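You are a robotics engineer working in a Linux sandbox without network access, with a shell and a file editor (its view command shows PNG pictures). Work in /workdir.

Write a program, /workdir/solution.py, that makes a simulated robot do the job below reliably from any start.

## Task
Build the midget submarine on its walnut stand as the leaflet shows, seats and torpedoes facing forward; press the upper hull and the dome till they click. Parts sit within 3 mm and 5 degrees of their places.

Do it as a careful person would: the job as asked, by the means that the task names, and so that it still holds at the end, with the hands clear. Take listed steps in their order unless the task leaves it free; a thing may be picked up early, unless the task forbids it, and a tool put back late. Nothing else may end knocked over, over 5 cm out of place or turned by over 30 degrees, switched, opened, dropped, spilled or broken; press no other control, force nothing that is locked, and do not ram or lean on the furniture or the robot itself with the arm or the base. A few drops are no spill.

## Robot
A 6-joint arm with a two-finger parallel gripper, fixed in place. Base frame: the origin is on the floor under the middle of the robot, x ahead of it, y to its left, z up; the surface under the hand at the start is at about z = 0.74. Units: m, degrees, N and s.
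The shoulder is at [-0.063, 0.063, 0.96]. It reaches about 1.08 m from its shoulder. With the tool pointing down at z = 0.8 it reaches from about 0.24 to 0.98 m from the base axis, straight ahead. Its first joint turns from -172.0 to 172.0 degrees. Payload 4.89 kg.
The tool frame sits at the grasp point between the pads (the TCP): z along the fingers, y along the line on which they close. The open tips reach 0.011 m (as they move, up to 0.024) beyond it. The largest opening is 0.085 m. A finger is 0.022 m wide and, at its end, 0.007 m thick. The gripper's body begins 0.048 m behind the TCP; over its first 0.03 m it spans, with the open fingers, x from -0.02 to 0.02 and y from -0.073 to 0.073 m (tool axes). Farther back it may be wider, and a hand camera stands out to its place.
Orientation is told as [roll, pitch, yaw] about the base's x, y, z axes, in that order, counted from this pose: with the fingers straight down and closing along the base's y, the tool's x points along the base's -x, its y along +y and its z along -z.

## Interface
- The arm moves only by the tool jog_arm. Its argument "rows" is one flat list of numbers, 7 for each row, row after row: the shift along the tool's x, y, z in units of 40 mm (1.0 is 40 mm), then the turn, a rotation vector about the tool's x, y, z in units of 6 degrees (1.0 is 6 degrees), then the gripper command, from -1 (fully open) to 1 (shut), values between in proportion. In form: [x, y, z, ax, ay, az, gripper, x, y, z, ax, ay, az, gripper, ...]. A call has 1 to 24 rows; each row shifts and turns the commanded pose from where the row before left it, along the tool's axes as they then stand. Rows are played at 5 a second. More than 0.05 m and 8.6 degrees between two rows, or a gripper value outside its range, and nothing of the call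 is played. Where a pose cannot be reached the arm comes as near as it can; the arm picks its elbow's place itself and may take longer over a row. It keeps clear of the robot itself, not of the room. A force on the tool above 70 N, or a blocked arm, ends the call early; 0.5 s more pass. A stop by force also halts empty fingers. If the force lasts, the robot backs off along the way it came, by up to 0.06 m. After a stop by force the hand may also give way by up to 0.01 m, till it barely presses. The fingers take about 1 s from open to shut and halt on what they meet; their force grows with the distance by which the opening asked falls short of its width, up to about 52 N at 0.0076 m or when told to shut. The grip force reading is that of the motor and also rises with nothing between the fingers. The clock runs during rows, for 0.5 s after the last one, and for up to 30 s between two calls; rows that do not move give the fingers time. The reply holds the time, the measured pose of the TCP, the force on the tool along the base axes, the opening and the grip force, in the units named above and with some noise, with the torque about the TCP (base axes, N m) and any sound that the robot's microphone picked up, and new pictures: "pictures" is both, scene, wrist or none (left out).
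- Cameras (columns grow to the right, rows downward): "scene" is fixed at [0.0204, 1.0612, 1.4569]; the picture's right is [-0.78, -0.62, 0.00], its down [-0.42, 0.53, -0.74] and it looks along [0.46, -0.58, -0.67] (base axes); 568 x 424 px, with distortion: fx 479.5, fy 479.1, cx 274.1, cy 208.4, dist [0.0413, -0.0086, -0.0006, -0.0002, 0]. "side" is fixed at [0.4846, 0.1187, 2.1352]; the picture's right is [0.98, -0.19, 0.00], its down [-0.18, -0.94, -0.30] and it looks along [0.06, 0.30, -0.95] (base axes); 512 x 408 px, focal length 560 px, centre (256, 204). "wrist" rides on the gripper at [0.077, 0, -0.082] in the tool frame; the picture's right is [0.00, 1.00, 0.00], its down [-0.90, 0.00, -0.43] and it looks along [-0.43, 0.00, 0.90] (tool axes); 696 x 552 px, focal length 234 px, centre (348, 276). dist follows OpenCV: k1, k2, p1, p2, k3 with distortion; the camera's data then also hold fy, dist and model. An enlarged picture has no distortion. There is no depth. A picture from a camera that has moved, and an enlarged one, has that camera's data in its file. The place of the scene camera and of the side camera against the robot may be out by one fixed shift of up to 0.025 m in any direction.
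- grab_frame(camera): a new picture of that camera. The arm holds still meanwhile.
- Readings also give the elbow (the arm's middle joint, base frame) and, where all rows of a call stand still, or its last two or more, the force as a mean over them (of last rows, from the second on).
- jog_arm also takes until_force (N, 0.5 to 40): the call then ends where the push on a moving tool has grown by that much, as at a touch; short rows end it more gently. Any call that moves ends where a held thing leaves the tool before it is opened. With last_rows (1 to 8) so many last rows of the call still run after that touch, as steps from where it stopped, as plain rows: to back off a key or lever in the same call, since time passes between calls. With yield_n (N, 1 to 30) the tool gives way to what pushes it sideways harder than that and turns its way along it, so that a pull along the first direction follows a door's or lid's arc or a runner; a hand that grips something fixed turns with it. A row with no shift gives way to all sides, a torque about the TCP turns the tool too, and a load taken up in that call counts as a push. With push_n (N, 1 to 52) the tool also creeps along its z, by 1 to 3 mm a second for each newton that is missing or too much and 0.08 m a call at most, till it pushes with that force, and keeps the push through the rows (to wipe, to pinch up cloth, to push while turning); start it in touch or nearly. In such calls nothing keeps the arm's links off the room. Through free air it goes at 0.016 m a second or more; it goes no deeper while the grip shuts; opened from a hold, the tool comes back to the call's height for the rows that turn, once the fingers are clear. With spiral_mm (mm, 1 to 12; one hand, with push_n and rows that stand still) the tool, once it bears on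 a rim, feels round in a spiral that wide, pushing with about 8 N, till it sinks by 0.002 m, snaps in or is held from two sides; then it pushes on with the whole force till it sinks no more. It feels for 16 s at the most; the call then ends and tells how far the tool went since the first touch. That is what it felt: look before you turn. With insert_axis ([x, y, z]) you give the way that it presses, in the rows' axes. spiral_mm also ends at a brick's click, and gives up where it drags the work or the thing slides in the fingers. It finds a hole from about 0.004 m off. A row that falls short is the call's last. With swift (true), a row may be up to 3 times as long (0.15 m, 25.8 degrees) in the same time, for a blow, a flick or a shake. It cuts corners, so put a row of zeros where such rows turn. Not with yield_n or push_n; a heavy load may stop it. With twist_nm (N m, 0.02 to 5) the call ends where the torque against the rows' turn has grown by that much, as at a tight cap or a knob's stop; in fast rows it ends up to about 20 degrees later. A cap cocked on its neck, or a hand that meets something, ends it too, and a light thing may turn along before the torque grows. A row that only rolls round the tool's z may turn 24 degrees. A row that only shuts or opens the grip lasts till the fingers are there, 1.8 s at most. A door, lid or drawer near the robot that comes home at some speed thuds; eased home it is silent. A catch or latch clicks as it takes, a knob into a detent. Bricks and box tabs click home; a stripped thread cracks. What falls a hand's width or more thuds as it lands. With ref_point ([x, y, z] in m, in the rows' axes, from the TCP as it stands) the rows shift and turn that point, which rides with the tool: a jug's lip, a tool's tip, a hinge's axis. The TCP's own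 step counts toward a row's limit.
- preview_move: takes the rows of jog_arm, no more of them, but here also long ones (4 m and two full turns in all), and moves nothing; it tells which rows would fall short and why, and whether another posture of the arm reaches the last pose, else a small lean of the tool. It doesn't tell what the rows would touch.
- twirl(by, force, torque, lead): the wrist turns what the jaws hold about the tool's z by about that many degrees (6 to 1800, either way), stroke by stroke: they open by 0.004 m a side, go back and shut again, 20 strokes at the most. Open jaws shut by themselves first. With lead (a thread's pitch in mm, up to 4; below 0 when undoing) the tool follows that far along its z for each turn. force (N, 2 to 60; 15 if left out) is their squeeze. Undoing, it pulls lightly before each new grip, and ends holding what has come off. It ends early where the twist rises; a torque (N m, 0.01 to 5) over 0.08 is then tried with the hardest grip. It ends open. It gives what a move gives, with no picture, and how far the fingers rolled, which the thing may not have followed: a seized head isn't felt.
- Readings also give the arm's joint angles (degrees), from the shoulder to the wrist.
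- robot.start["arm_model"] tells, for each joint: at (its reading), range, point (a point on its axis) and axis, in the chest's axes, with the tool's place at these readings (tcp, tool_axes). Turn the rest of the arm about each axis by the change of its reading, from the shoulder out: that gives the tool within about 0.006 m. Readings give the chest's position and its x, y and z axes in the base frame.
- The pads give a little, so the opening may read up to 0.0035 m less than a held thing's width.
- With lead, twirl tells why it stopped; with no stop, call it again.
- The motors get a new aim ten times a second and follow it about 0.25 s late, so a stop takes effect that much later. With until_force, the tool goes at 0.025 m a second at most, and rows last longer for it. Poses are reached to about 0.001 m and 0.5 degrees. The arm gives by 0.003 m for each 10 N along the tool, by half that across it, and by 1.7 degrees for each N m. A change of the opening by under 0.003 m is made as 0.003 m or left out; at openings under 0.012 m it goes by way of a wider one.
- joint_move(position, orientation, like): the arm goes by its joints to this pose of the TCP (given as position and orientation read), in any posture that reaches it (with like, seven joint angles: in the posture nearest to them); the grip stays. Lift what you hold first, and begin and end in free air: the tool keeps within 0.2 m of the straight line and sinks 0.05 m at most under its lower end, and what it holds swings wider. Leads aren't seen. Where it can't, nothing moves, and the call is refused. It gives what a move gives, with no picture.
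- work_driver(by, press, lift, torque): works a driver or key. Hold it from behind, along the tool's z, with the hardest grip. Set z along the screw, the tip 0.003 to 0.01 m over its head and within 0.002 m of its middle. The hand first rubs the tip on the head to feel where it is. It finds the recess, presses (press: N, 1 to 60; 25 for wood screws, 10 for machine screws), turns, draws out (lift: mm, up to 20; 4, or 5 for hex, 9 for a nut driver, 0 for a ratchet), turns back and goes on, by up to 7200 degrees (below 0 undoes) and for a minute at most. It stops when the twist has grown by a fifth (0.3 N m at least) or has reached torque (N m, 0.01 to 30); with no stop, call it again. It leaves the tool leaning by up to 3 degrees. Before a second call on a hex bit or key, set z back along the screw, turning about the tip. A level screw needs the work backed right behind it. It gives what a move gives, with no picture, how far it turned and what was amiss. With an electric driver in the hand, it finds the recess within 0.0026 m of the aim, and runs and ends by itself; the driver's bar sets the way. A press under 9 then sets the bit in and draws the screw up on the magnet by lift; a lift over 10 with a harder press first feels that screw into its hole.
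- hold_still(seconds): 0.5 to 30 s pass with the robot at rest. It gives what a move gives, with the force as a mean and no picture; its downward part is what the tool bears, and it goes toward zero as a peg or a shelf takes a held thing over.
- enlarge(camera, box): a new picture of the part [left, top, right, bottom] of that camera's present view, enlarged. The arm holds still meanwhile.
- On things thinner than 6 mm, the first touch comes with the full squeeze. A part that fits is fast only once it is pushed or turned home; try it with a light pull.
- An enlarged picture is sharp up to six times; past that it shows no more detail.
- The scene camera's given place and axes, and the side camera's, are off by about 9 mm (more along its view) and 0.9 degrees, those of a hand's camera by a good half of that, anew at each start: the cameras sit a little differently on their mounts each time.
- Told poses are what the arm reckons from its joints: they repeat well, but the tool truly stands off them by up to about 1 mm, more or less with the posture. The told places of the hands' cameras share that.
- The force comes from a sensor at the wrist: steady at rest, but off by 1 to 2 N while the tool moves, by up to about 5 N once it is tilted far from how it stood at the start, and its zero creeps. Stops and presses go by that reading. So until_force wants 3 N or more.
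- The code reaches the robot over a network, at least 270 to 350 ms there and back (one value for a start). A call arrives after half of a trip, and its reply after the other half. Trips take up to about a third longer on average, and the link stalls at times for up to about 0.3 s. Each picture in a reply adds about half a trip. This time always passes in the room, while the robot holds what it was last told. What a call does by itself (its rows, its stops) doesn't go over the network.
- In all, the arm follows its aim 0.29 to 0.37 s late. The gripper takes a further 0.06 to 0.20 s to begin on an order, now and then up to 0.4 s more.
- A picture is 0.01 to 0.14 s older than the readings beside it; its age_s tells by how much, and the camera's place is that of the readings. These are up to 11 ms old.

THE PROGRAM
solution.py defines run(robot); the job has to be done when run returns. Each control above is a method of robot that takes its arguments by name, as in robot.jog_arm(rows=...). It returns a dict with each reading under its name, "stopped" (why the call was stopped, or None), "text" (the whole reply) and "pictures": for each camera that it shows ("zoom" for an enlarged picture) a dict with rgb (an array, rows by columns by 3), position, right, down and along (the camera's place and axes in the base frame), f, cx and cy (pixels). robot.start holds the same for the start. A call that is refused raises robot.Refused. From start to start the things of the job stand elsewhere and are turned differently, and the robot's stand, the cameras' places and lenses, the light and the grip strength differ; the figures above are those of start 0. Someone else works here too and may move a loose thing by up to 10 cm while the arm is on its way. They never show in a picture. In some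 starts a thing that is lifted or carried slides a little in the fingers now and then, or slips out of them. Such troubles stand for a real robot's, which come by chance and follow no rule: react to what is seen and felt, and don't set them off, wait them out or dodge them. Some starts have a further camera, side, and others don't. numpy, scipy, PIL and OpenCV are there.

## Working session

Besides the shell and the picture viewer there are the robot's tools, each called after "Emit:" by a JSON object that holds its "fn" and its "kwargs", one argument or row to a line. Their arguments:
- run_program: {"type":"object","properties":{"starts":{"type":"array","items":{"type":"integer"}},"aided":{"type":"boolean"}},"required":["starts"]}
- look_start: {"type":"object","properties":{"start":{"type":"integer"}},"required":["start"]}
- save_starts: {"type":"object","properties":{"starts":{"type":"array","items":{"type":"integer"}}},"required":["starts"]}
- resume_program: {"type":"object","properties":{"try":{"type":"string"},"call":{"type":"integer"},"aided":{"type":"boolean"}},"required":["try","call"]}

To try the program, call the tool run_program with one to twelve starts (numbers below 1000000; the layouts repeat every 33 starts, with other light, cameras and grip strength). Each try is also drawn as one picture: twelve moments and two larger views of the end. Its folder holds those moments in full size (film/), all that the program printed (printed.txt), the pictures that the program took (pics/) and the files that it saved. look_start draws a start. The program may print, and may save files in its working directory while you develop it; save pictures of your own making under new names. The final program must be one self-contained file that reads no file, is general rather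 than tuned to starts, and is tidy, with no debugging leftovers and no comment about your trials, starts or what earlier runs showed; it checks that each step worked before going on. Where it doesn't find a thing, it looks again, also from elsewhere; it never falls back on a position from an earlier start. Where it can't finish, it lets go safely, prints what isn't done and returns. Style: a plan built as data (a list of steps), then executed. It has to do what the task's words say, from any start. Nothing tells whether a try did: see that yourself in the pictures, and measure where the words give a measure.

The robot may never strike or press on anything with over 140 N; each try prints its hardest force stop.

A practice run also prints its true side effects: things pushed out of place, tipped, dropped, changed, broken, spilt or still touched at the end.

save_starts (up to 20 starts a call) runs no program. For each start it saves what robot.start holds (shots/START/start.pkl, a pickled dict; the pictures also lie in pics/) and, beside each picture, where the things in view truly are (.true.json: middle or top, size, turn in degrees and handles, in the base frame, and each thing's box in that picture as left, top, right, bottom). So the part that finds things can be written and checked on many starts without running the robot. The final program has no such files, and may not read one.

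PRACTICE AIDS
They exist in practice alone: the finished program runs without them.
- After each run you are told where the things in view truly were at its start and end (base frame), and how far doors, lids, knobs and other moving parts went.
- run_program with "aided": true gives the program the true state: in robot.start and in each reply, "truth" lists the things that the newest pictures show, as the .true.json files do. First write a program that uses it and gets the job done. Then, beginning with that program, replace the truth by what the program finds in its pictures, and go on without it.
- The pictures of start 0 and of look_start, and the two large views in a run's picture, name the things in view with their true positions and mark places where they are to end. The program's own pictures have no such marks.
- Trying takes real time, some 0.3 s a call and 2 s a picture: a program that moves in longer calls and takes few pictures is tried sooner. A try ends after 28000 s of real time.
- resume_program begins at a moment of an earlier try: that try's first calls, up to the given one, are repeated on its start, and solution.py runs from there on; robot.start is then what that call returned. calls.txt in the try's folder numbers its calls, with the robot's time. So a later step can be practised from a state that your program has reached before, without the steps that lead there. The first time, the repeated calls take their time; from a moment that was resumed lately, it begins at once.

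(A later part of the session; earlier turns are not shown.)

```bash
cd /workdir; cat src/55_search.py src/58_ground.py src/60_plan.py
```

```text
# ---------------------------------------------------------------- searching for things

COLOUR_STEPS = (np.sinh(np.linspace(-2.4, 2.4, 57)) / 5, np.sinh(np.linspace(-2.7, 2.1, 57)) / 5,
                np.linspace(-1.6, 1.1, 22))
SIGHTS = unit([(np.sqrt(1 - z * z) * np.cos(2.4 * k), np.sqrt(1 - z * z) * np.sin(2.4 * k), z)
               for k, z in enumerate(np.linspace(-0.99, 0.99, 90))])
QUARTER_TURNS = Rotation.create_group("O").as_matrix()
CODES = int(np.prod([len(steps) for steps in COLOUR_STEPS]))
UNSEEN = 2 * CODES
CELL = 3  # pixels along a cell of the maps of known things


@lru_cache(maxsize=None)
def evidence_table():
    """For each paint and colour code, from -1 to 1, how much the colour speaks for the paint.

    A second run of codes stands for colours that a known thing accounts for; they speak for nothing else.
    """
    red, blue, light = (v.ravel() for v in np.meshgrid(*COLOUR_STEPS, indexing="ij"))
    likely = []
    for shade, lit in np.array(list(PAINTS.values())):
        level, *hue, red_spread, blue_spread = (np.interp(light, (shade[0], lit[0]), ends) for ends in zip(shade, lit))
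        off = ((light - level) / 0.12) ** 2 + ((red - hue[0]) / red_spread) ** 2 + ((blue - hue[1]) / blue_spread) ** 2
        likely.append((1 + off / 6) ** -4.5 / (red_spread * blue_spread * (lit[0] - shade[0] + 0.3)))
    likely = np.array(likely)
    usual = 0.5 * likely[0] + 0.2 * likely[1] + 0.3 * likely.mean(0) + 0.05
    table = np.tanh(0.5 * np.log(likely / usual)).astype(np.float32)
    return np.c_[table, np.minimum(table, 0), 0 * table[:, 0]]


@lru_cache(maxsize=None)
def paints_of_codes():
    """For each colour code, a bit for each paint that may look like it."""
    return (1 << np.arange(len(PAINTS))) @ (evidence_table() > -0.9)


def silhouette(view, shape, pose):
    mask = np.zeros(view.rgb.shape[:2], np.uint8)
    for solid in shape.solids:
        points = carry(pose, solid.points)
        points = points[(points - view.eye) @ view.pose[:3, 2] > 12]
        if len(points):
            cv2.fillConvexPoly(mask, cv2.convexHull(np.round(view.project(points)).astype(np.int32)), 1)
    return mask


class Evidence:
    """The colour codes of a view, with the depth and the paints of the known things in it."""

    def __init__(self, view, known=()):
        self.view = view
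        codes = np.ravel_multi_index([np.searchsorted((steps[1:] + steps[:-1]) / 2, channel) for steps, channel
                                      in zip(COLOUR_STEPS, cv2.split(view.colours))], [len(s) for s in COLOUR_STEPS])
        self.codes = codes.astype(np.int32)
        self.depths = np.full(codes[::CELL, ::CELL].shape, np.inf, np.float32)
        self.paints = np.zeros(self.depths.shape, np.int32)
        for screen in view.screens:
            self.cover(*screen)
        for thing in known:
            self.explain(thing)

    def explain(self, thing):
        """Takes a thing as known. A small one may show any of its paints anywhere."""
        view, shape = self.view, thing.kind.shape
        if not view.shows(view.project(thing.points), -100).any():
            return
        cells = np.argwhere(silhouette(view, shape, thing.pose)[::CELL, ::CELL])
        depth, paint, _ = shape.cast(carry(inverse(thing.pose), view.eye), view.rays(CELL * cells[:, ::-1]) @ thing.pose[:3, :3])
        nearer = depth < self.depths[tuple(cells.T)]
        cells, own = tuple(cells[nearer].T), sum({1 << solid.paint for solid in shape.solids})
        self.depths[cells], self.paints[cells] = depth[nearer], own if thing.kind.small else 1 << paint[nearer]
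        around = np.bitwise_or.reduce([np.roll(self.paints, step, (0, 1)) for step in itertools.product((-1, 0, 1), repeat=2)])
        y, x = np.nonzero(around.repeat(CELL, 0).repeat(CELL, 1)[:view.size[1], :view.size[0]] * (self.codes != UNSEEN))
        plain = self.codes[y, x] % CODES
        self.codes[y, x] = plain + CODES * (paints_of_codes()[plain] & around[y // CELL, x // CELL] > 0)

    def without(self, things):
        other = copy.deepcopy(self, {id(self.view): self.view}) if things else self
        for thing in things:
            other.explain(thing)
        return other

    def cover(self, shape, pose):
        self.codes[silhouette(self.view, shape, pose) > 0] = UNSEEN

    def at(self, points):
        """The codes at which points show."""
        pixels = self.view.project(points)
        x, y = np.moveaxis(np.clip(pixels + 0.5, 0, self.view.size - 1).astype(int), -1, 0)
        rays = points - self.view.eye
        in_front = np.einsum("...i,...i", rays, rays) < (self.depths[y // CELL, x // CELL] + 4) ** 2
        return np.where(in_front & self.view.shows(pixels, 0), self.codes[y, x], UNSEEN)


def ground_level(mat, points):
    """The height of the mat or of the table under each point."""
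    on_mat = (np.abs(carry(inverse(mat), points)[..., :2]) < MAT[:2]).all(-1)
    return mat[2, 3] - MAT[2] * ~on_mat


class Kind:
    """A sort of thing: its shape, how it looks and rests, the turns that leave it the same, and whether it can tip."""

    def __init__(self, name, solids, grips=(), twins=(), axle=None, tips=True):
        self.name, self.solids, self.axle, self.grips, self.tips = name, solids, axle, grips, tips
        self.twins = [np.eye(4), *twins]

    @cached_property
    def shape(self):
        return Shape(self.solids())

    @property
    def small(self):
        return self.shape.radius < 60

    @cached_property
    def outermost(self):
        return self.shape.corners[np.unique((SIGHTS @ self.shape.corners.T).argmax(1))]

    @cached_property
    def fine_skin(self):
        return self.shape.skin(2.5)

    @cached_property
    def coarse_skin(self):
        return self.shape.skin(8.0)

    @cached_property
    def balance(self):
        """The centre of the shape's volume."""
        points = np.stack(np.meshgrid(*np.linspace(self.shape.low, self.shape.high, 22)[1:-1].T), -1).reshape(-1, 3)
        return points[self.shape.clearance(points, 1.0) < 0].mean(0)

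    @cached_property
    def footings(self):
        """The directions in which it can rest on a plane, and by how many degrees it may tilt on each."""
        hull = Solid(self.shape.corners, "mat")
        found = []
        for k, normal in enumerate(hull.normals):
            ends = hull.points[hull.edges[(hull.edges[:, 2:] == k).any(1), :2]] - self.balance
            height = ends[0, 0] @ normal
            outward = unit(np.cross(ends[:, 1] - ends[:, 0], normal))
            outward *= np.sign(np.sum(outward * (ends[:, 0] - ends.mean((0, 1))), 1))[:, None]
            found.append((normal, np.degrees(np.arctan2(np.sum(outward * ends[:, 0], 1).min(), height))))
        return [(normal, margin) for normal, margin in found if margin > 0]

    @cached_property
    def looks(self):
        """From each sight: points on the visible surface about the middle, their paints, and the area."""
        shape, found = self.shape, []
        for sight in SIGHTS:
            axes = swing(Z, sight)[:3, :3]
            eye = shape.middle + sight * (200 + 2 * shape.radius)
            flat = (shape.corners - shape.middle) @ axes[:, :2]
            hull = cv2.convexHull(flat.astype(np.float32))
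            pitch = np.sqrt(cv2.contourArea(hull) / 400)
            grid = np.meshgrid(*[np.arange(low - pitch / 2, high + pitch, pitch) for low, high in zip(flat.min(0), flat.max(0))])
            grid = np.stack(grid, -1).reshape(-1, 2) @ axes[:, :2].T
            rays = unit(shape.middle + grid + RANDOM.uniform(-0.3, 0.3, grid.shape) * pitch - eye)
            depth, paint, _ = shape.cast(eye, rays)
            hits = np.flatnonzero(paint >= 0)
            chosen = np.resize(RANDOM.permutation(hits), 300)
            found.append((eye + rays[chosen] * depth[chosen, None] - shape.middle, paint[chosen], len(hits) * pitch ** 2))
        return [np.array(column) for column in zip(*found)]

    def nearest_twin(self, pose, like):
        """The pose that looks the same as this one and is turned the least from another."""
        poses = [pose @ twin for twin in self.twins]
        if self.axle is not None:
            for k, twin in enumerate(poses):
                R = twin[:3, :3].T @ like[:3, :3]
                sine = self.axle @ (R - R.T)[(2, 0, 1), (1, 2, 0)]
                poses[k] = twin @ turn(self.axle, np.degrees(np.arctan2(sine, np.trace(R) - self.axle @ R @ self.axle)))
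        return min(poses, key=lambda twin: apart(twin, like)[1])

    def same(self, A, B, distance, degrees):
        A, middle = self.nearest_twin(A, B), shift(self.shape.middle)
        return bool(np.all(np.less(apart(A @ middle, B @ middle), (distance, degrees))))


def colour_scores(kind, turns, middles, evidence, count):
    """For many poses: the area whose colours speak for the kind, and the whole area seen."""
    points, paints, areas = kind.looks
    table, totals = evidence_table(), np.zeros((3, len(turns)))
    for item in evidence:
        view = item.view
        reach = kind.shape.radius * view.f / np.linalg.norm(middles - view.eye, axis=1)
        rows = np.flatnonzero(view.shows(view.project(middles), -reach[:, None] / 2))
        if len(rows):
            sight = (((view.eye - middles[rows])[:, None] @ turns[rows])[:, 0] @ SIGHTS.T).argmax(1)
            codes = item.at(points[sight, :count] @ turns[rows].transpose(0, 2, 1) + middles[rows, None])
            seen = (codes != UNSEEN).mean(1)
            totals[:, rows] += table[paints[sight, :count], codes].mean(1) * areas[sight], seen * areas[sight], seen
    return totals[:2] / np.maximum(totals[2], np.clip(len(evidence), 1, 2.5))


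def climb(kind, turns, middles, evidence, bench, schedule):
    """Improves poses by trial: the schedule gives the size of the steps and how many poses go on.

    A pose is marked down where it floats or cuts into a known thing.
    """
    def rate(turns, middles, count):
        corners = (kind.outermost - kind.shape.middle) @ turns.transpose(0, 2, 1) + middles[:, None]
        lift = Z * np.maximum(ground_level(bench.mat, corners) - corners[..., 2], 0).max(1, keepdims=True)
        middles += lift
        gaps = bench.clearance(corners + lift[:, None], 6, *bench.fixtures).min(1)
        area, whole = colour_scores(kind, turns, middles, evidence, count)
        return area - whole * np.maximum(0.02 * gaps, 0.05 * (-1.5 - gaps)).clip(0)

    scores = rate(turns, middles, 50)
    for step, keep in schedule:
        order = np.argsort(-scores)[:20 * keep]
        rivals = cdist(middles[order], middles[order]) < 0.8 * kind.shape.radius
        order = order[np.tril(rivals, -1).sum(1) < 0.6 * keep][:keep]
        tries = 1 + 900 // keep
        size = RANDOM.normal(size=(len(order), tries, 6)) * RANDOM.uniform(0.2, 1, (len(order), tries, 1)) * step
        size[:, 0] = 0
        size[:, ::1 + kind.tips, (2, 3, 4)] = 0
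        size[..., 2] *= 0.6
        twists = Rotation.from_rotvec(size[..., 3:].reshape(-1, 3) * 1.5 / kind.shape.radius).as_matrix()
        turns = twists @ np.repeat(turns[order], tries, 0)
        middles = (middles[order, None] + size[..., :3]).reshape(-1, 3)
        scores = rate(turns, middles, int(np.clip(200 / step, 50, 300)))
        best = np.arange(len(order)) * tries + scores.reshape(-1, tries).argmax(1)
        turns, middles, scores = turns[best], middles[best], scores[best]
    poses = []
    for k in np.argsort(-scores):
        pose = frame(turns[k], middles[k]) @ shift(-kind.shape.middle)
        if not any(kind.same(pose, other, 0.3 * kind.shape.radius, 25) for other in poses):
            poses.append(pose)
    return poses


def scatter(kind, evidence, bench, centre, extent, count):
    """Random poses where the kind's colours show, within the extent about a centre on the mat.

    They rest on the ground; if the extent has a height, they may also lie on the known things.
    """
    mat, pitch, heaped = bench.mat, 4.0, len(extent) > 2
    spans = [np.arange(middle - half, middle + half, pitch) for middle, half in zip(centre, extent)]
    cells = carry(mat, np.stack(np.meshgrid(*spans, np.arange(0, extent[2], 7.0) if heaped else [0]), -1).reshape(-1, 3))
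    cells[:, 2] += ground_level(mat, cells) - mat[2, 3] + min(12, np.ptp(kind.outermost[:, 2]) * 0.7)
    if heaped:
        cells = cells[np.abs(bench.clearance(cells, 20) - 9) < 9]
    paints, shares = np.unique(kind.looks[1], return_counts=True)
    likeness = np.maximum(evidence_table()[paints[shares > 0.12 * shares.sum()]].max(0), 0)
    codes = np.array([item.at(cells) for item in evidence])
    chance = (likeness[codes].sum(0) / np.maximum((codes != UNSEEN).sum(0), 2 + heaped)) ** 3 + 1e-9
    spots = cells[RANDOM.choice(len(cells), count, p=chance / chance.sum())]
    turns = Rotation.from_rotvec(np.outer(RANDOM.uniform(0, 2 * np.pi, count), Z)).as_matrix()
    if kind.tips:
        downs, margins = map(np.array, zip(*kind.footings))
        rests = np.array([swing(down, -Z)[:3, :3] for down in (*downs, -Z)])
        weights, askew = np.r_[margins / margins.sum(), 0.6], count // (2 if heaped else 6)
        turns = turns @ rests[RANDOM.choice(len(rests), count, p=weights / weights.sum())]
        turns[:askew] = Rotation.random(askew, RANDOM).as_matrix()
    inside = kind.looks[0].reshape(-1, 3)
    middles = spots - 0.8 * (turns @ inside[RANDOM.integers(len(inside), size=count), :, None])[..., 0]
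    if not heaped:
        corners = (kind.outermost - kind.shape.middle) @ turns.transpose(0, 2, 1) + middles[:, None]
        middles[:, 2] -= (corners[..., 2] - ground_level(mat, corners)).min(1)
    return turns, middles


Find = namedtuple("Find", "pose worth support match")


def best_views(kind, pose, evidence, count):
    """The evidence that shows the most of a thing."""
    def gain(item):
        seen = item.at(carry(pose, kind.outermost)) != UNSEEN
        return seen.mean() ** 2 * item.view.f / np.linalg.norm(carry(pose, kind.shape.middle) - item.view.eye)

    return sorted((item for item in evidence if gain(item) > 0), key=gain, reverse=True)[:count]


def judge(kind, guess, evidence, bench, reaches=(3, 2, 1.2, 0.7)):
    """Fits a guess to the edges and rates it by edges and colours."""
    evidence = best_views(kind, guess, evidence, 4 if kind.small else 6)
    if len(evidence) < 2:
        return Find(guess, -1.0, 0.0, -1.0)
    pose, support, length = fit(kind.shape, guess, [item.view for item in evidence], bench.blockers(), reaches)
    area, whole = colour_scores(kind, pose[None, :3, :3], carry(pose, [kind.shape.middle]), evidence, 300)[:, 0]
    match = area / max(whole, 1.0)
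    return Find(pose, (support - 0.35) * np.sqrt(length / (8 * kind.shape.radius)) + 0.5 * match, support, match)


def search(kind, evidence, bench, centre=(0, 20), extent=(520, 280)):
    """The best pose for a thing of this kind in a region of the mat's plane."""
    scale = np.clip(kind.shape.radius / 20, 1, 3)
    schedule = [(6 * scale, 120), (4 * scale, 80), (3 * scale, 60), (2 * scale, 40), (2, 30), (1.5, 24), (1, 20)]
    guesses = climb(kind, *scatter(kind, evidence, bench, centre, extent, 4000), evidence, bench, schedule)
    best = max((judge(kind, guess, evidence, bench) for guess in guesses[:6]), key=lambda find: find.worth)
    return disambiguate(kind, best, evidence, bench)


def disambiguate(kind, best, evidence, bench, thorough=False):
    """Tries the other ways round in which a thing would fill about the same room."""
    size, middle = kind.shape.high - kind.shape.low, kind.shape.middle
    poses = []
    for R in QUARTER_TURNS:
        pose = best.pose @ about(kind.balance, frame(R))
        alike = np.abs(np.log(np.abs(R) @ size / size)).max() < 0.4 and (kind.tips or R[2, 2] > 0.5)
        if alike and not any(kind.same(pose, other, 99, 10) for other in poses):
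            poses.append(pose)
    evidence = best_views(kind, best.pose, evidence, 6)
    scale = np.clip(kind.shape.radius / 40, 1, 3)
    turns, middles = np.array([p[:3, :3] for p in poses]), np.array([carry(p, middle) for p in poses])
    guesses = climb(kind, turns, middles, evidence, bench, [(step * scale, 30) for step in (3, 2, 1.5, 1, 0.7)])
    guesses = guesses[:5] + (poses if thorough or not kind.small else [])
    return max([best] + [judge(kind, guess, evidence, bench) for guess in guesses], key=lambda find: find.worth)


# ---------------------------------------------------------------- what else is on the table

def raised_points(views, mat):
    """Features that two views agree on and that stand above the table, off the mat."""
    sift, matcher, features = cv2.SIFT_create(500), cv2.BFMatcher(), []
    for view in views:
        keys, marks = sift.detectAndCompute(view.rgb, 1 - silhouette(view, *view.screens[0]))
        if len(keys) > 10:
            features.append((view.eye, view.rays(np.array([key.pt for key in keys])), marks))
    found = [np.zeros((0, 3))]
    for (a, rays_a, marks_a), (b, rays_b, marks_b) in itertools.combinations(features, 2):
        if 100 < np.linalg.norm(a - b) < 320:
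            pairs = [(m.queryIdx, m.trainIdx) for m, rival in matcher.knnMatch(marks_a, marks_b, 2)
                     if m.distance < 0.8 * rival.distance]
            i, j = np.array(pairs, int).reshape(-1, 2).T
            normal = np.cross(rays_a[i], rays_b[j])
            depth = np.sum(np.cross(b - a, rays_b[j]) * normal, 1) / (np.sum(normal ** 2, 1) + 1e-9)
            found.append((a + rays_a[i] * depth[:, None])[(np.abs(unit(normal) @ (b - a)) < 2) & (depth > 50)])
    points = carry(inverse(mat), np.concatenate(found))
    beyond = (np.abs(points[:, :2]) - MAT[:2]).max(1)
    return points[(beyond > 0) & (beyond < 300) & (points[:, 2] > 0) & (points[:, 2] < 250)]


def find_leaflet(views, mat):
    """The wedge under the leaning leaflet, in the mat's frame; None if there is no such card."""
    points, best = raised_points(views, mat), []
    for _ in range(300 if len(points) > 30 else 0):
        a, b, c = points[RANDOM.choice(len(points), 3, replace=False)]
        normal = unit(np.cross(b - a, c - a))
        if 0.2 < abs(normal[2]) < 0.95:
            best = max(best, points[np.abs((points - a) @ normal) < 2.5], key=len)
    if len(best) < 30:
        return None
    normal = np.linalg.svd(best - best.mean(0), full_matrices=False)[2][2]
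    normal *= np.sign(normal[2])
    side = unit(np.cross(Z, normal))
    slope = np.cross(normal, side)
    foot = best.mean(0) - slope * (best[:, 2].mean() + MAT[2]) / slope[2]
    ends = np.percentile((best - foot) @ side, (0.5, 99.5)) + (-35, 35)
    card = np.array([foot + side * end + slope * rise for end in ends for rise in (0, 340)])
    return Shape([Solid(np.r_[card, card * (1, 1, 0) - Z * (MAT[2] + 1)], "table")])


def paint_votes(evidence, points, paint):
    """In how many views each point has the colour of a paint."""
    return sum(evidence_table()[PAINT_INDEX[paint]][item.at(points)] > 0 for item in evidence)


def mat_cells(mat, pitch):
    return carry(mat, np.stack(np.meshgrid(*[np.arange(pitch / 2 - half, half, pitch) for half in MAT[:2]], [0]), -1)[:, :, 0])


def find_rests(evidence, mat):
    """The wooden rests on the mat, each as a block over its foot."""
    def wooden(points):
        wood = paint_votes(evidence, points, "wood")
        return (wood >= 2) & (wood > 3 * paint_votes(evidence, points, "mat"))

    cells = mat_cells(mat, 2.0)
    feet = cv2.morphologyEx(wooden(cells + Z).astype(np.uint8), cv2.MORPH_OPEN, np.ones((2, 2)))
    count, labels = cv2.connectedComponents(cv2.dilate(feet, np.ones((5, 5))))
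    rests = []
    for foot in (cells[(labels == k) & (feet > 0)] for k in range(1, count)):
        if len(foot) >= 8:
            height = 5 + 3 * sum(wooden(foot + Z * level).mean() > 0.25 for level in (5, 8, 11))
            rests.append(Shape([Solid((foot[:, None] + box(1, 1, (0, height))).reshape(-1, 3), "wood")]))
    return rests


# ---------------------------------------------------------------- the plan

# The pads close along an axis to a width; the patches, drawn midway between them, are where they have to bear.
Grip = namedtuple("Grip", "axis width patches cost")


def grip(axis, x, y, z, cost=0.0):
    """A grip across a box: the pads close along the axis, on the box's two faces."""
    corners = box(x, y, z)
    patch = np.stack(np.meshgrid(*np.linspace(corners.min(0), corners.max(0), 11).T), -1).reshape(-1, 3)
    return Grip(axis, np.ptp(corners @ axis), [patch - np.outer((patch - patch.mean(0)) @ axis, axis)], cost)


def half_turn(axis, through=(0, 0, 0)):
    return about(through, turn(axis, 180))


STAND = Kind("stand", stand, tips=False)
NAMEPLATE = Kind("nameplate", nameplate,
                 [grip(Y, 10, 2.04, (3, 22.5)), grip(X, 35, 1.5, (2.5, 22.5), 3), grip(Z, 10, 1, (0, 23.4), 3)],
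                 [half_turn(Z)])
LOWER_HULL = Kind("lower hull", lower_hull, [grip(Y, (2, 22), 24, (-12, -3))])
UPPER_HULL = Kind("upper hull", upper_hull, [grip(Y, (-3, 17), 5, (27, 32.5)), grip(Y, (0, 20), 24, (3, 6), 3)])
MOTOR = Kind("motor", motor,
             [grip(X, 10.55, 6, (14, 25)), grip(Y, 7, 10.55, (18.55, 18.55), 0.5), grip(X, 11.6, 12, (1, 13)),
              grip(Y, 11, 12.6, (1, 13)), grip(Z, 8, 0, (0, 29.1), 1)], [half_turn(Z)])
ENGINE = Kind("engine", engine,
              [grip(Y, 12, 12.6, (1, 22)), grip(X, 17.6, 12, (1, 22), 0.2), grip(Z, 12, 5, (0, 27.4), 1)], [half_turn(Z)])
BATTERY = Kind("battery", battery,
               [grip(Y, 13, 12.6, (1, 24)), grip(X, 13.6, 12, (1, 24), 0.2), grip(Z, 13, 12, (0, 24.5), 1)], [half_turn(Z)])
SEAT = Kind("seat", seat,
            [grip(Y, (-9.5, 8.5), 10.55, (16, 21)), grip(Y, 10, 12.6, (1, 15.5)), grip(X, 10.55, 12, (1, 15.5), 0.2)])
BULKHEAD = Kind("bulkhead", bulkhead,
                [grip(Y, 2, 19.5, (13, 18)), grip(X, 2.15, 12, (2, 28), 1), grip(Z, 1.5, 5, (0, 31.85), 2)], [half_turn(Z)])
FIN = Kind("tail fin", fin,
           [grip(Y, 12, 6.45, (1, 10.5)), grip(X, 14, 6, (1, 10.5), 0.5), grip(Y, (-13, 1), 1.86, (13, 27), 1.5),
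            grip(Z, (-13, -4), 1.5, (0, 33.7), 3)])
CASING = Kind("bow casing", casing,
              [grip(Y, (-15, 7), 8.93, (1, 12)), grip(Z, (-15, 7), 8, (0, 12.6), 0.5), grip(X, 30.85, 1.9, (1, 12), 1)])
TOWER = Kind("conning tower", tower,
             [grip(Y, (-8, 16), 15, (1, 31)), grip(Z, 5, 5, (0, 38), 2), grip(X, (-40.4, 42), 3, (1, 31), 2)])
MAST = Kind("air mast", mast, [grip(Y, 0, 8, (36.3, 39.7)), grip(Y, 0, 4.92, (15, 33))], axle=Z)
PERISCOPE = Kind("periscope", periscope, [grip(Y, 0, 5.48, (16, 34))], axle=Z)
DOME = Kind("dome", dome, [grip(Y, 0, 10.9, (1, 9))], axle=Z)
PROPELLER = Kind("propeller", propeller, [grip(Y, 5.5, 14.9, 0), grip(X, 6, 9, 9, 1)], [half_turn(Z)], axle=X)
TORPEDO = Kind("torpedo", torpedo, [grip(Y, (-3, 17), 9.08, 0)], axle=X)

# The order in which things are looked for: the large and the plainly coloured first.
INVENTORY = (STAND, LOWER_HULL, UPPER_HULL, TORPEDO, TORPEDO, TOWER, BATTERY, BATTERY, MOTOR, ENGINE, SEAT, SEAT,
             NAMEPLATE, PROPELLER, BULKHEAD, BULKHEAD, CASING, FIN, DOME, MAST, PERISCOPE)

# A part goes to its place in the carrier's frame, along a way, for the last so many millimetres in a guide.
# Some have to be rocked home about a point, and some are pressed at a point till they click. The fin and
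# the torpedoes are only laid on, since a push so far from the pillars would tip the boat.
Step = namedtuple("Step", "label kind carrier place depth way rock click push", defaults=(-Z, None, None, True))
PLAN = [
    Step("nameplate", NAMEPLATE, STAND, (0, -13.05, 19.3), 6.4),
    Step("lower hull", LOWER_HULL, STAND, (0, 40, 71.2), 8.6, rock=(10, 0, -25.5)),
    Step("motor", MOTOR, LOWER_HULL, (-71, 0, POCKET_FLOOR), 12),
    Step("engine", ENGINE, LOWER_HULL, (-38, 0, POCKET_FLOOR), 12),
    Step("aft battery", BATTERY, LOWER_HULL, (63, 0, POCKET_FLOOR), 12),
    Step("fore battery", BATTERY, LOWER_HULL, (94, 0, POCKET_FLOOR), 12),
    Step("aft seat", SEAT, LOWER_HULL, (2, 0, POCKET_FLOOR), 12),
    Step("fore seat", SEAT, LOWER_HULL, (27, 0, POCKET_FLOOR), 12),
    Step("aft bulkhead", BULKHEAD, LOWER_HULL, (-14.5, 0, POCKET_FLOOR), 12),
    Step("fore bulkhead", BULKHEAD, LOWER_HULL, (43.5, 0, POCKET_FLOOR), 12),
    Step("upper hull", UPPER_HULL, LOWER_HULL, (0, 0, 0), 20, click=(12, 0, 33.8)),
    Step("tail fin", FIN, UPPER_HULL, (-135, 0, 18), 7, push=False),
    Step("bow casing", CASING, UPPER_HULL, (92.9, 0, 26.8), 7),
    Step("conning tower", TOWER, UPPER_HULL, (12, 0, 26.8), 7),
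    Step("air mast", MAST, TOWER, (-28, 0, 17.95), 13.9),
    Step("periscope", PERISCOPE, TOWER, (28, 0, 17.95), 13.9),
    Step("dome", DOME, TOWER, (0, 0, 31.85), 6.2, click=(0, 0, 20.85)),
    Step("propeller", PROPELLER, LOWER_HULL, (-171, 0, -2.1), 15, way=X),
    Step("port torpedo", TORPEDO, LOWER_HULL, (10, CRADLE_Y, -15.3), 10, push=False),
    Step("starboard torpedo", TORPEDO, LOWER_HULL, (10, -CRADLE_Y, -15.3), 10, push=False),
]
```

```bash
cd /workdir; cat src/65_world.py src/70_holds.py src/75_pilot.py
```

```text
# ---------------------------------------------------------------- the bench as it is known

class Thing:
    """A thing on the bench; the parts that are mounted on it move along with it."""

    def __init__(self, kind, pose, worth=0.0):
        self.kind, self.pose, self.worth = kind, pose, worth
        self.riders, self.carrier = [], None

    @property
    def root(self):
        return self.carrier.root if self.carrier else self

    @property
    def family(self):
        return [self] + [thing for rider in self.riders for thing in rider.family]

    @property
    def whole(self):
        """The thing and all that is mounted on it, as one kind of thing."""
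        parts = [(thing.kind.shape, inverse(self.pose) @ thing.pose) for thing in self.family]
        return Kind(self.kind.name, lambda: [solid.moved(pose) for shape, pose in parts for solid in shape.solids],
                    tips=self.kind.tips)

    @property
    def points(self):
        return carry(self.pose, self.kind.outermost)

    @property
    def middle(self):
        return carry(self.pose, self.kind.shape.middle)

    def bears(self, place):
        """Whether a part is mounted at this place of its frame."""
        return any(apart(rider.pose, self.pose @ shift(place))[0] < 6 for rider in self.riders)

    def move(self, pose):
        pose = frame(spin(spin_vector(pose)), pose[:3, 3])
        for rider in self.riders:
            rider.move(pose @ inverse(self.pose) @ rider.pose)
        self.pose = pose


class Bench:
    """The mat, the things, and the rests and the leaflet that are to be left alone."""

    def __init__(self, mat):
        self.mat, self.things, self.fixtures, self.leaflet = mat, [], [], None
        self.add_fixture(Shape([Solid(box(*MAT[:2], (-MAT[2], 0)), "mat")]), mat)

    def add_fixture(self, shape, pose):
        self.fixtures.append(Thing(Kind("fixture", lambda: shape.solids), pose))

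    def rest_at(self, point):
        return next((rest for rest in self.fixtures[1:] if rest.kind.shape.clearance(carry(inverse(rest.pose), [point]))[0] < 3), None)

    def one(self, kind):
        return next((thing for thing in self.things if thing.kind is kind), None)

    def missing(self):
        """The kinds of the things that are not on record, once for each."""
        return [kind for k, kind in enumerate(INVENTORY)
                if sum(thing.kind is kind for thing in self.things) < INVENTORY[:k + 1].count(kind)]

    def without(self, *things):
        bench = copy.copy(self)
        bench.things = [thing for thing in self.things if thing not in things]
        return bench

    def others(self, *left_out):
        return [thing for thing in self.things + self.fixtures[1:] if thing not in left_out]

    def blockers(self, *left_out):
        return [(thing.kind.shape, thing.pose) for thing in self.others(*left_out)]

    def top(self):
        return max(thing.points[:, 2].max() for thing in self.things)

    def small_parts(self, level):
        """Points on the small things, above a level."""
        points = np.concatenate([carry(thing.pose, thing.kind.coarse_skin) for thing in self.things
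                                 if thing.kind.shape.radius < 45] + [np.zeros((0, 3))])
        return points[points[:, 2] > level]

    def obstacles(self, centre, *left_out):
        """Points on everything round a centre, close together where it is near."""
        rim = self.fixtures[0].kind.shape.lines[:2]
        points = [carry(self.mat, np.linspace(*rim, 300).reshape(-1, 3))]
        for thing in self.others(*left_out):
            near = thing.kind.shape.clearance(carry(inverse(thing.pose), [centre]), 70)[0] < 70
            fine = carry(thing.pose, thing.kind.fine_skin if near else np.zeros((0, 3)))
            points += [fine[np.linalg.norm(fine - centre, axis=1) < 70], carry(thing.pose, thing.kind.coarse_skin)]
        points = np.concatenate(points)
        distance = np.linalg.norm(points - centre, axis=1)
        return points[(distance < 330) & (points[:, 2] > centre[2] - 60 + 0.3 * distance)]

    def clearance(self, points, limit, *left_out):
        """How far each point is from the nearest thing or from the ground, up to the limit."""
        flat = points.reshape(-1, 3)
        gaps = np.minimum(flat[:, 2] - ground_level(self.mat, flat), limit)
        for thing in self.others(*left_out):
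            corners = thing.points
            rows = np.flatnonzero(flat[:, 2] < corners[:, 2].max() + limit)
            rows = rows[((flat[rows] > corners.min(0) - limit) & (flat[rows] < corners.max(0) + limit)).all(1)]
            gaps[rows] = np.minimum(gaps[rows], thing.kind.shape.clearance(carry(inverse(thing.pose), flat[rows]), limit))
        return gaps.reshape(points.shape[:-1])


# ---------------------------------------------------------------- choosing how to hold a part

FRONT_CELL, FRONT_CORNER = 0.5, np.array([-70.0, 0.0])
LEAST_BITE = 1.8
CORNER = 9.3  # how far off their middle the pads take a part that only their corners can get at
REGRASP_COST = 5.0


@lru_cache(maxsize=None)
def hand_front(opening, margin):
    """Over the tool's x and |y|: how far along its z the hand reaches, kept clear by a margin."""
    x, y = np.meshgrid(np.arange(380), np.arange(180), indexing="ij")
    cells = (np.stack([x, y], -1) + 0.5) * FRONT_CELL + FRONT_CORNER
    front = np.full(x.shape, -1e4, np.float32)
    for solid in gripper(opening).solids:
        under = ((cells >= solid.low[:2]) & (cells <= solid.high[:2])).all(-1)
        lift = np.where(np.abs(solid.normals[:, 2]) < 1e-6, 1e-6, solid.normals[:, 2])
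        levels = -(cells[under] @ solid.normals[:, :2].T + solid.offsets) / lift
        top, bottom = levels[:, lift > 0].min(1), levels[:, lift < 0].max(1)
        front[under] = np.maximum(front[under], np.where(top >= bottom, top, -1e4))
    if not margin:
        return front

    def widened(front, by):
        return cv2.dilate(front, np.ones((2 * round(by / FRONT_CELL) + 1,) * 2)) + 0.7 * by

    return np.maximum(widened(front, margin), widened(np.where(front < -45, front, -1e4), 4 * margin))


def advance(tools, points, front):
    """How far each tool may go along its z before the hand meets a point."""
    room = np.full(len(tools), 99.0)
    for first in range(0, len(tools) if len(points) else 0, 100):
        some = tools[first:first + 100].astype(np.float32)
        local = (points.astype(np.float32) - some[:, None, :3, 3]) @ some[:, :3, :3]
        i = np.clip((local[..., 0] - FRONT_CORNER[0]) / FRONT_CELL, 0, front.shape[0] - 1).astype(int)
        j = np.minimum(np.abs(local[..., 1]) / FRONT_CELL, front.shape[1] - 1).astype(int)
        room[first:first + 100] = (local[..., 2] - front[i, j]).min(1)
    return room


def along_z(tools, distances):
    tools = tools.copy()
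    tools[..., :3, 3] += tools[..., :3, 2] * np.asarray(distances)[..., None]
    return tools


# The tool's frames about a part, with the span by which the TCP may go on from each: from the least
# that still bites to the most that is of use.
Holds = namedtuple("Holds", "frames width least most cost")


def holds_by(kind, grips):
    rows = []
    for axis, width, patches, cost in grips:
        centre, tip = np.mean([patch.mean(0) for patch in patches], 0), tip_depth(width)
        corner_cost = 0.3 if kind.axle is None else 2.0
        wider = kind.fine_skin[np.abs((kind.fine_skin - centre) @ axis) > width / 2 + 0.7]
        for degrees, flip, aside in itertools.product(range(0, 360, 15), (0, 180), (0, -CORNER, CORNER)):
            tool = shift(centre) @ swing(Y, axis) @ turn(Y, degrees) @ turn(Z, flip) @ shift(aside, 0, 0)
            depths = [local[np.abs(local[:, 0]) < 10.5, 2] for local in (carry(inverse(tool), patch) for patch in patches)]
            if all(map(len, depths)):
                first, last = np.max([np.percentile(some, (10, 100)) for some in depths], 0)
                most = min(np.clip(last + 1, first + 7, first + 18) - tip,
                           advance(tool[None], wider, hand_front(round(width), 0))[0] - 0.6,
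                           advance(tool[None], kind.fine_skin, hand_front(min(round(width + 2.5), 85), 0))[0] - 0.6)
                if most >= first + LEAST_BITE - tip:
                    rows.append((tool, width, first + LEAST_BITE - tip, most, cost + bool(aside) * corner_cost))
    return Holds(*map(np.array, zip(*rows)))


@lru_cache(maxsize=None)
def holds_of(kind):
    return holds_by(kind, kind.grips)


def pinches(thing):
    """Makeshift grips on whatever stands out farthest to two sides of a part as it lies."""
    skin = thing.kind.fine_skin
    for yaw in range(0, 180, 15):
        axis = carry(turn(Z, yaw), X) @ thing.pose[:3, :3]
        along = skin @ axis - ((skin @ axis).max() + (skin @ axis).min()) / 2
        patches = [(skin - np.outer(along, axis))[side * along > along.max() - 1] for side in SIDES]
        if along.max() < FULL_OPENING / 2 - 3:
            yield Grip(axis, 2 * along.max(), patches, 2 + 3 * cdist(*patches).min() / along.max())


Rating = namedtuple("Rating", "cost depth opening")


def rate_holds(bench, linkage, thing, holds, poses, jaws, way=-Z):
    """For each pose of a part and each hold: the cost, the depth and the opening of the free hand.

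    The part comes or leaves along the way.
    """
    tools = poses[:, None] @ holds.frames
    rating = Rating(*np.full((3, *tools.shape[:2]), np.inf))
    tilt = np.degrees(np.arccos(np.clip(-tools[..., 2, 2], -1, 1)))
    i, h = np.nonzero(tilt < 80)
    tools, tilt = tools[i, h], tilt[i, h]
    deepest = along_z(tools, holds.most[h])
    _, slack, housings = linkage.solve(deepest)
    possible = (linkage.reaches(deepest, 2) & linkage.reaches(along_z(tools, holds.least[h] - jaws.retreat), 2)
                & linkage.reaches(shift(-30 * way) @ deepest, 2))
    possible[possible] = bench.clearance(housings[possible], 80, thing).min(1, initial=80) > 72
    camera_ahead = np.maximum(tools[:, :2, 0] @ way[:2], 0)
    base = holds.cost[h] + (tilt / 32) ** 2 + (tilt / 62) ** 8 + np.exp(-np.maximum(slack, 0) / 8) + 1.5 * camera_ahead
    points = bench.obstacles(carry(poses[0], thing.kind.shape.middle), thing)
    for width in np.unique(holds.width):
        rows = np.flatnonzero(possible & (holds.width[h] == width))
        shut = np.minimum.reduce([advance(shift(-back * way) @ tools[rows], points, hand_front(round(width), 1))
                                  for back in (0, 10)] + [holds.most[h[rows]]])
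        for gap, extra in jaws.gaps if len(rows) else ():
            opening = min(round(width + 2 * gap), FULL_OPENING)
            depth = np.minimum(shut, advance(tools[rows], points, hand_front(opening, 1)))
            corners = np.r_[gripper(opening).corners, gripper(round(width)).corners]
            placed = corners @ tools[rows, :3, :3].transpose(0, 2, 1) + deepest[rows, None, :3, 3]
            above = placed[..., 2] - ground_level(bench.mat, placed) - np.where(corners[:, 2] < -45, 6, 0.7)
            depth = np.minimum(depth, holds.most[h[rows]] - above.min(1) / tools[rows, 2, 2])
            spare = depth - holds.least[h[rows]]
            cost = np.where(spare >= 0, base[rows] + extra + (np.maximum(5 - spare, 0) / 4) ** 2, np.inf)
            better = cost < rating.cost[i[rows], h[rows]]
            for column, values in zip(rating, (cost, depth, np.full(len(rows), opening))):
                column[i[rows[better]], h[rows[better]]] = values[better]
    return rating


# What the free jaws need: a choice of (room on each side of the part, cost), and a run back along the fingers.
Jaws = namedtuple("Jaws", "gaps retreat")
PICK = Jaws(((5, 0), (2.5, 0.5), (1.3, 2)), 30)
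PICK_ANEW = Jaws(PICK.gaps[:2], 30)
RELEASE = Jaws(((3, 0), (1.8, 0.3)), 12)
BERTH = box((-200, 180), (-25, 105), 0)
LEANS = [carry(turn(axis, degrees), -Z) for axis in (X, Y) for degrees in (30, 45, 60, 75, 90)]

# One carry of a part: where it is taken to be, the hold, where it goes (None for any free spot), and the
# openings before and after.
Carry = namedtuple("Carry", "source hold width goal opening release final cost")


def variants(kind, pose, degrees=10):
    """Poses that differ only by a turn about the part's axle, one of them with its y level."""
    if kind.axle is None:
        return [pose]
    R, across = pose[:3, :3], np.cross(kind.axle, Y)
    if abs(R[2] @ kind.axle) < 0.99:
        pose = pose @ turn(kind.axle, np.degrees(np.arctan2(-R[2] @ Y, R[2] @ across)))
    return [pose @ turn(kind.axle, roll) for roll in np.arange(0, 360, degrees)]


def steady_downs(kind):
    return [down for down, margin in sorted(kind.footings, key=lambda footing: -footing[1])[:6] if margin > 14]


def lay_bys(bench, thing, downs):
    """For a few free spots on the mat, the poses in which a part would lie there with these sides down."""
    kind, pitch = thing.kind, 4.0
    cells = mat_cells(bench.mat, pitch)

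    def cell_of(points):
        index = (carry(inverse(bench.mat), points)[..., :2] + MAT[:2]) / pitch
        return tuple(np.clip(index[..., k], 0, cells.shape[1 - k] - 1).astype(int) for k in (1, 0))

    free = np.pad(np.ones(np.subtract(cells.shape[:2], 2), np.uint8), 1)
    taken = [other.points for other in bench.others(thing)]
    for points in taken + [carry(stand.pose, BERTH) for stand in bench.things if stand.kind is STAND]:
        cv2.fillConvexPoly(free, cv2.convexHull(np.int32(cell_of(points)[::-1]).T), 0)
    room = pitch * cv2.distanceTransform(free, cv2.DIST_L2, 5)
    worth = np.minimum(room, 70) - np.abs(np.linalg.norm(cells[..., :2], axis=2) - 700) / 12
    found = []
    for _ in range(3):
        spot = cells[np.unravel_index(worth.argmax(), worth.shape)]
        worth[np.linalg.norm(cells - spot, axis=2) < 110] = -np.inf
        poses = [shift(spot + Z * ((kind.outermost - kind.shape.middle) @ down).max()) @ turn(Z, yaw)
                 @ swing(down, -Z) @ shift(-kind.shape.middle) for down in downs for yaw in range(0, 360, 15)]
        if poses := [pose for pose in poses if room[cell_of(carry(pose, kind.coarse_skin))].min() > 8]:
            found.append(np.array(poses))
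    return found


def plan_carry(bench, linkage, thing, goals, way, whim=0.0):
    """The first carry of the cheapest way to one of the goals.

    Where the hand cannot turn the part far enough in one go, it is laid on the mat and taken anew;
    failing that, it is set down aslant so that it falls over to a better side. The whim adds chance
    to the costs of the holds, so that one that has failed is not chosen again and again.
    """
    def rate(poses, *how):
        return rate_holds(bench, linkage, thing, holds, poses, *how)

    def cheapest(option):
        return (take.cost.min(0) + option[0].min(0)).min()

    kind, holds = thing.kind, holds_of(thing.kind)
    holds = holds._replace(cost=holds.cost + whim * np.sin(holds.frames[:, :3, 1:3].reshape(-1, 6) @ RANDOM.normal(size=6) * 2) ** 2)
    sources = np.array(variants(kind, thing.pose))
    take, put = rate(sources, PICK), rate(goals, RELEASE, way)
    if take.cost.min() == np.inf:
        return plan_rescue(bench, linkage, thing, whim)
    options = [(put.cost, put, goals, True)]
    if cheapest(options[0]) > REGRASP_COST + 1:
        stages = [(rate(poses, PICK_ANEW), poses) for poses in lay_bys(bench, thing, steady_downs(kind))]
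        onward = put.cost.min(0)
        for _ in range(3):
            costs = [rating.cost + REGRASP_COST + (rating.cost + onward).min(1, keepdims=True) for rating, _ in stages]
            onward = np.min([onward] + [cost.min(0) for cost in costs], axis=0)
        options += [(cost, *stage, False) for cost, stage in zip(costs, stages)]
    if min(map(cheapest, options)) == np.inf:
        for poses in lay_bys(bench, thing, LEANS):
            rating = rate(poses, PICK_ANEW)
            options.append((rating.cost + 8 * np.arccos(poses[:, 2, 2:3]), rating, poses, False))
    cost, put, goals, final = min(options, key=cheapest)
    turned = np.arccos(np.clip((np.einsum("aij,bij->ab", sources[:, :3, :3], goals[:, :3, :3]) - 1) / 2, -1, 1))
    facing = (sources[:, None] @ holds.frames)[..., :3, 0] @ bench.mat[:3, 1]
    total = (take.cost + 0.15 * facing)[:, None] + cost + 0.1 * turned[..., None]
    s, g, h = np.unravel_index(total.argmin(), total.shape)
    if total[s, g, h] == np.inf:
        return plan_rescue(bench, linkage, thing, whim)
    hold = along_z(holds.frames[h], min(take.depth[s, h], put.depth[g, h]))
    return Carry(sources[s], hold, holds.width[h], goals[g], take.opening[s, h], put.opening[g, h], final, total[s, g, h])


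def plan_rescue(bench, linkage, thing, whim):
    """A carry that just draws a part out of a tight spot, by any grip at all."""
    holds = holds_by(thing.kind, [*thing.kind.grips, *pinches(thing)])
    take = rate_holds(bench, linkage, thing, holds, thing.pose[None], PICK, np.zeros(3))
    cost = take.cost[0] + whim * RANDOM.random(len(holds.cost))
    if cost[h := cost.argmin()] == np.inf:
        raise Trouble("there is no way to hold it")
    return Carry(thing.pose, along_z(holds.frames[h], take.depth[0, h]), holds.width[h], None, take.opening[0, h], None, False, cost[h])


# ---------------------------------------------------------------- moving about the bench

AIR = 22.0
LEAST_CRUISE = 50.0


@lru_cache(maxsize=None)
def hand_skin(opening):
    return gripper(opening).skin(14.0)


class Pilot:
    """Finds ways through the air for the hand and for the load that it holds."""

    def __init__(self, arm, bench):
        self.arm, self.bench = arm, bench

    def opening(self):
        return round(max(self.arm.opening, self.arm.asked) / 2) * 2

    def points(self, poses, opening=None):
        arm, points = self.arm, hand_skin(opening or self.opening())
        if arm.load:
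            points = np.r_[points, carry(inverse(arm.hold), arm.load.kind.coarse_skin)]
        return points @ poses[:, :3, :3].transpose(0, 2, 1) + poses[:, None, :3, 3]

    def gaps(self, poses, limit=AIR, opening=None):
        """For each pose of the tool, the least room round the hand, the load and the arm."""
        points, housings = self.points(poses, opening), self.arm.linkage.solve(poses)[2]
        small = (self.bench.small_parts(points[..., 2].min() - limit) - poses[:, None, :3, 3]) @ poses[:, :3, :3]
        pokes = gripper(opening or self.opening()).clearance(small.reshape(-1, 3), limit).reshape(small.shape[:2])
        return np.min([self.bench.clearance(points, limit).min(1), pokes.min(1, initial=limit),
                       self.bench.clearance(housings, limit + 52).min(1) - 52], axis=0)

    def raised(self, pose, level):
        """The pose lifted till nothing hangs below a level, and drawn in till the arm reaches it."""
        pose = shift(0, 0, max(level - self.points(pose[None])[..., 2].min(), 0)) @ pose
        inward = -unit(pose[:3, 3] * (1, 1, 0))
        options = np.array([shift(inward * distance) @ pose for distance in range(0, 400, 4)])
        return options[self.arm.linkage.reaches(options, 2).argmax()]

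    def path_gaps(self, *goals, step=12):
        """The room along a path; there is none where the arm does not reach."""
        poses = np.array([goals[0]] + [pose for A, B in zip(goals, goals[1:]) for pose in self.arm.line(A, B, step)])
        here = np.linalg.norm((poses - self.arm.pose)[:, :3, 3], axis=1) < 20
        return np.where(self.arm.linkage.reaches(poses, 0.5) | here, self.gaps(poses), -99)

    def way_out(self, pose):
        """A pose near this one from which the hand can rise freely: another one only under an overhang."""
        def tightness(out):
            gaps = self.path_gaps(pose, out, self.raised(out, self.bench.mat[2, 3] + 130), step=7)
            return gaps.min() < room - 1.5, np.sum(np.maximum(8 - gaps, 0) ** 2) + apart(pose, out)[0] / 8

        room = min(self.gaps(pose[None])[0], 8)
        if not tightness(pose)[0]:
            return pose
        sides = [-pose[:3, 2]] + [carry(turn(Z, yaw), X) for yaw in range(0, 360, 45)]
        return min([pose] + [shift(side * distance) @ pose for distance in (20, 45, 80) for side in sides], key=tightness)

    def ascent(self, pose, level):
        """Poses on the way from this one up to a level: straight up, as far as the arm's reach allows."""
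        top = self.raised(pose, level)
        if np.allclose(top[:2], pose[:2]):
            return [pose, top]
        return [pose] + [self.raised(pose, height) for height in np.linspace(level - (top - pose)[2, 3], level, 6)[1:]]

    def travel(self, goal):
        """Goes up, across and down again, no higher than need be."""
        start, paths = self.arm.pose, []
        leave, enter = self.way_out(start), self.way_out(goal)
        room = np.minimum(self.gaps(np.array([start, goal])), 8) - 3
        for level in self.bench.mat[2, 3] + np.arange(LEAST_CRUISE, 420, 25):
            up, down = self.ascent(leave, level), self.ascent(enter, level)[::-1]
            margin = self.path_gaps(up[-1], down[0]).min() - AIR + 1
            if margin > -10:
                margin = min(margin / 3, self.path_gaps(start, *up).min() - room[0], self.path_gaps(*down, goal).min() - room[1])
            paths.append((margin, up + down))
            if margin >= 0:
                break
        margin, path = max(paths, key=lambda path: path[0])
        if margin < -3:
            raise Trouble("there is no clear way there")
        self.arm.move(*path, goal)

    def open_hand(self):
        """Opens the empty hand wide, after raising it to where there is room for that."""
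        arm = self.arm
        if not arm.load and arm.asked < FULL_OPENING:
            poses = np.array([self.raised(arm.pose, self.bench.mat[2, 3] + height) for height in range(0, 300, 20)])
            room = np.min([self.gaps(poses, 15, opening) for opening in (50, 84)], axis=0)
            if apart(pose := poses[room.argmax()], arm.pose)[0] > 1:
                self.travel(pose)
            arm.asked = FULL_OPENING
```

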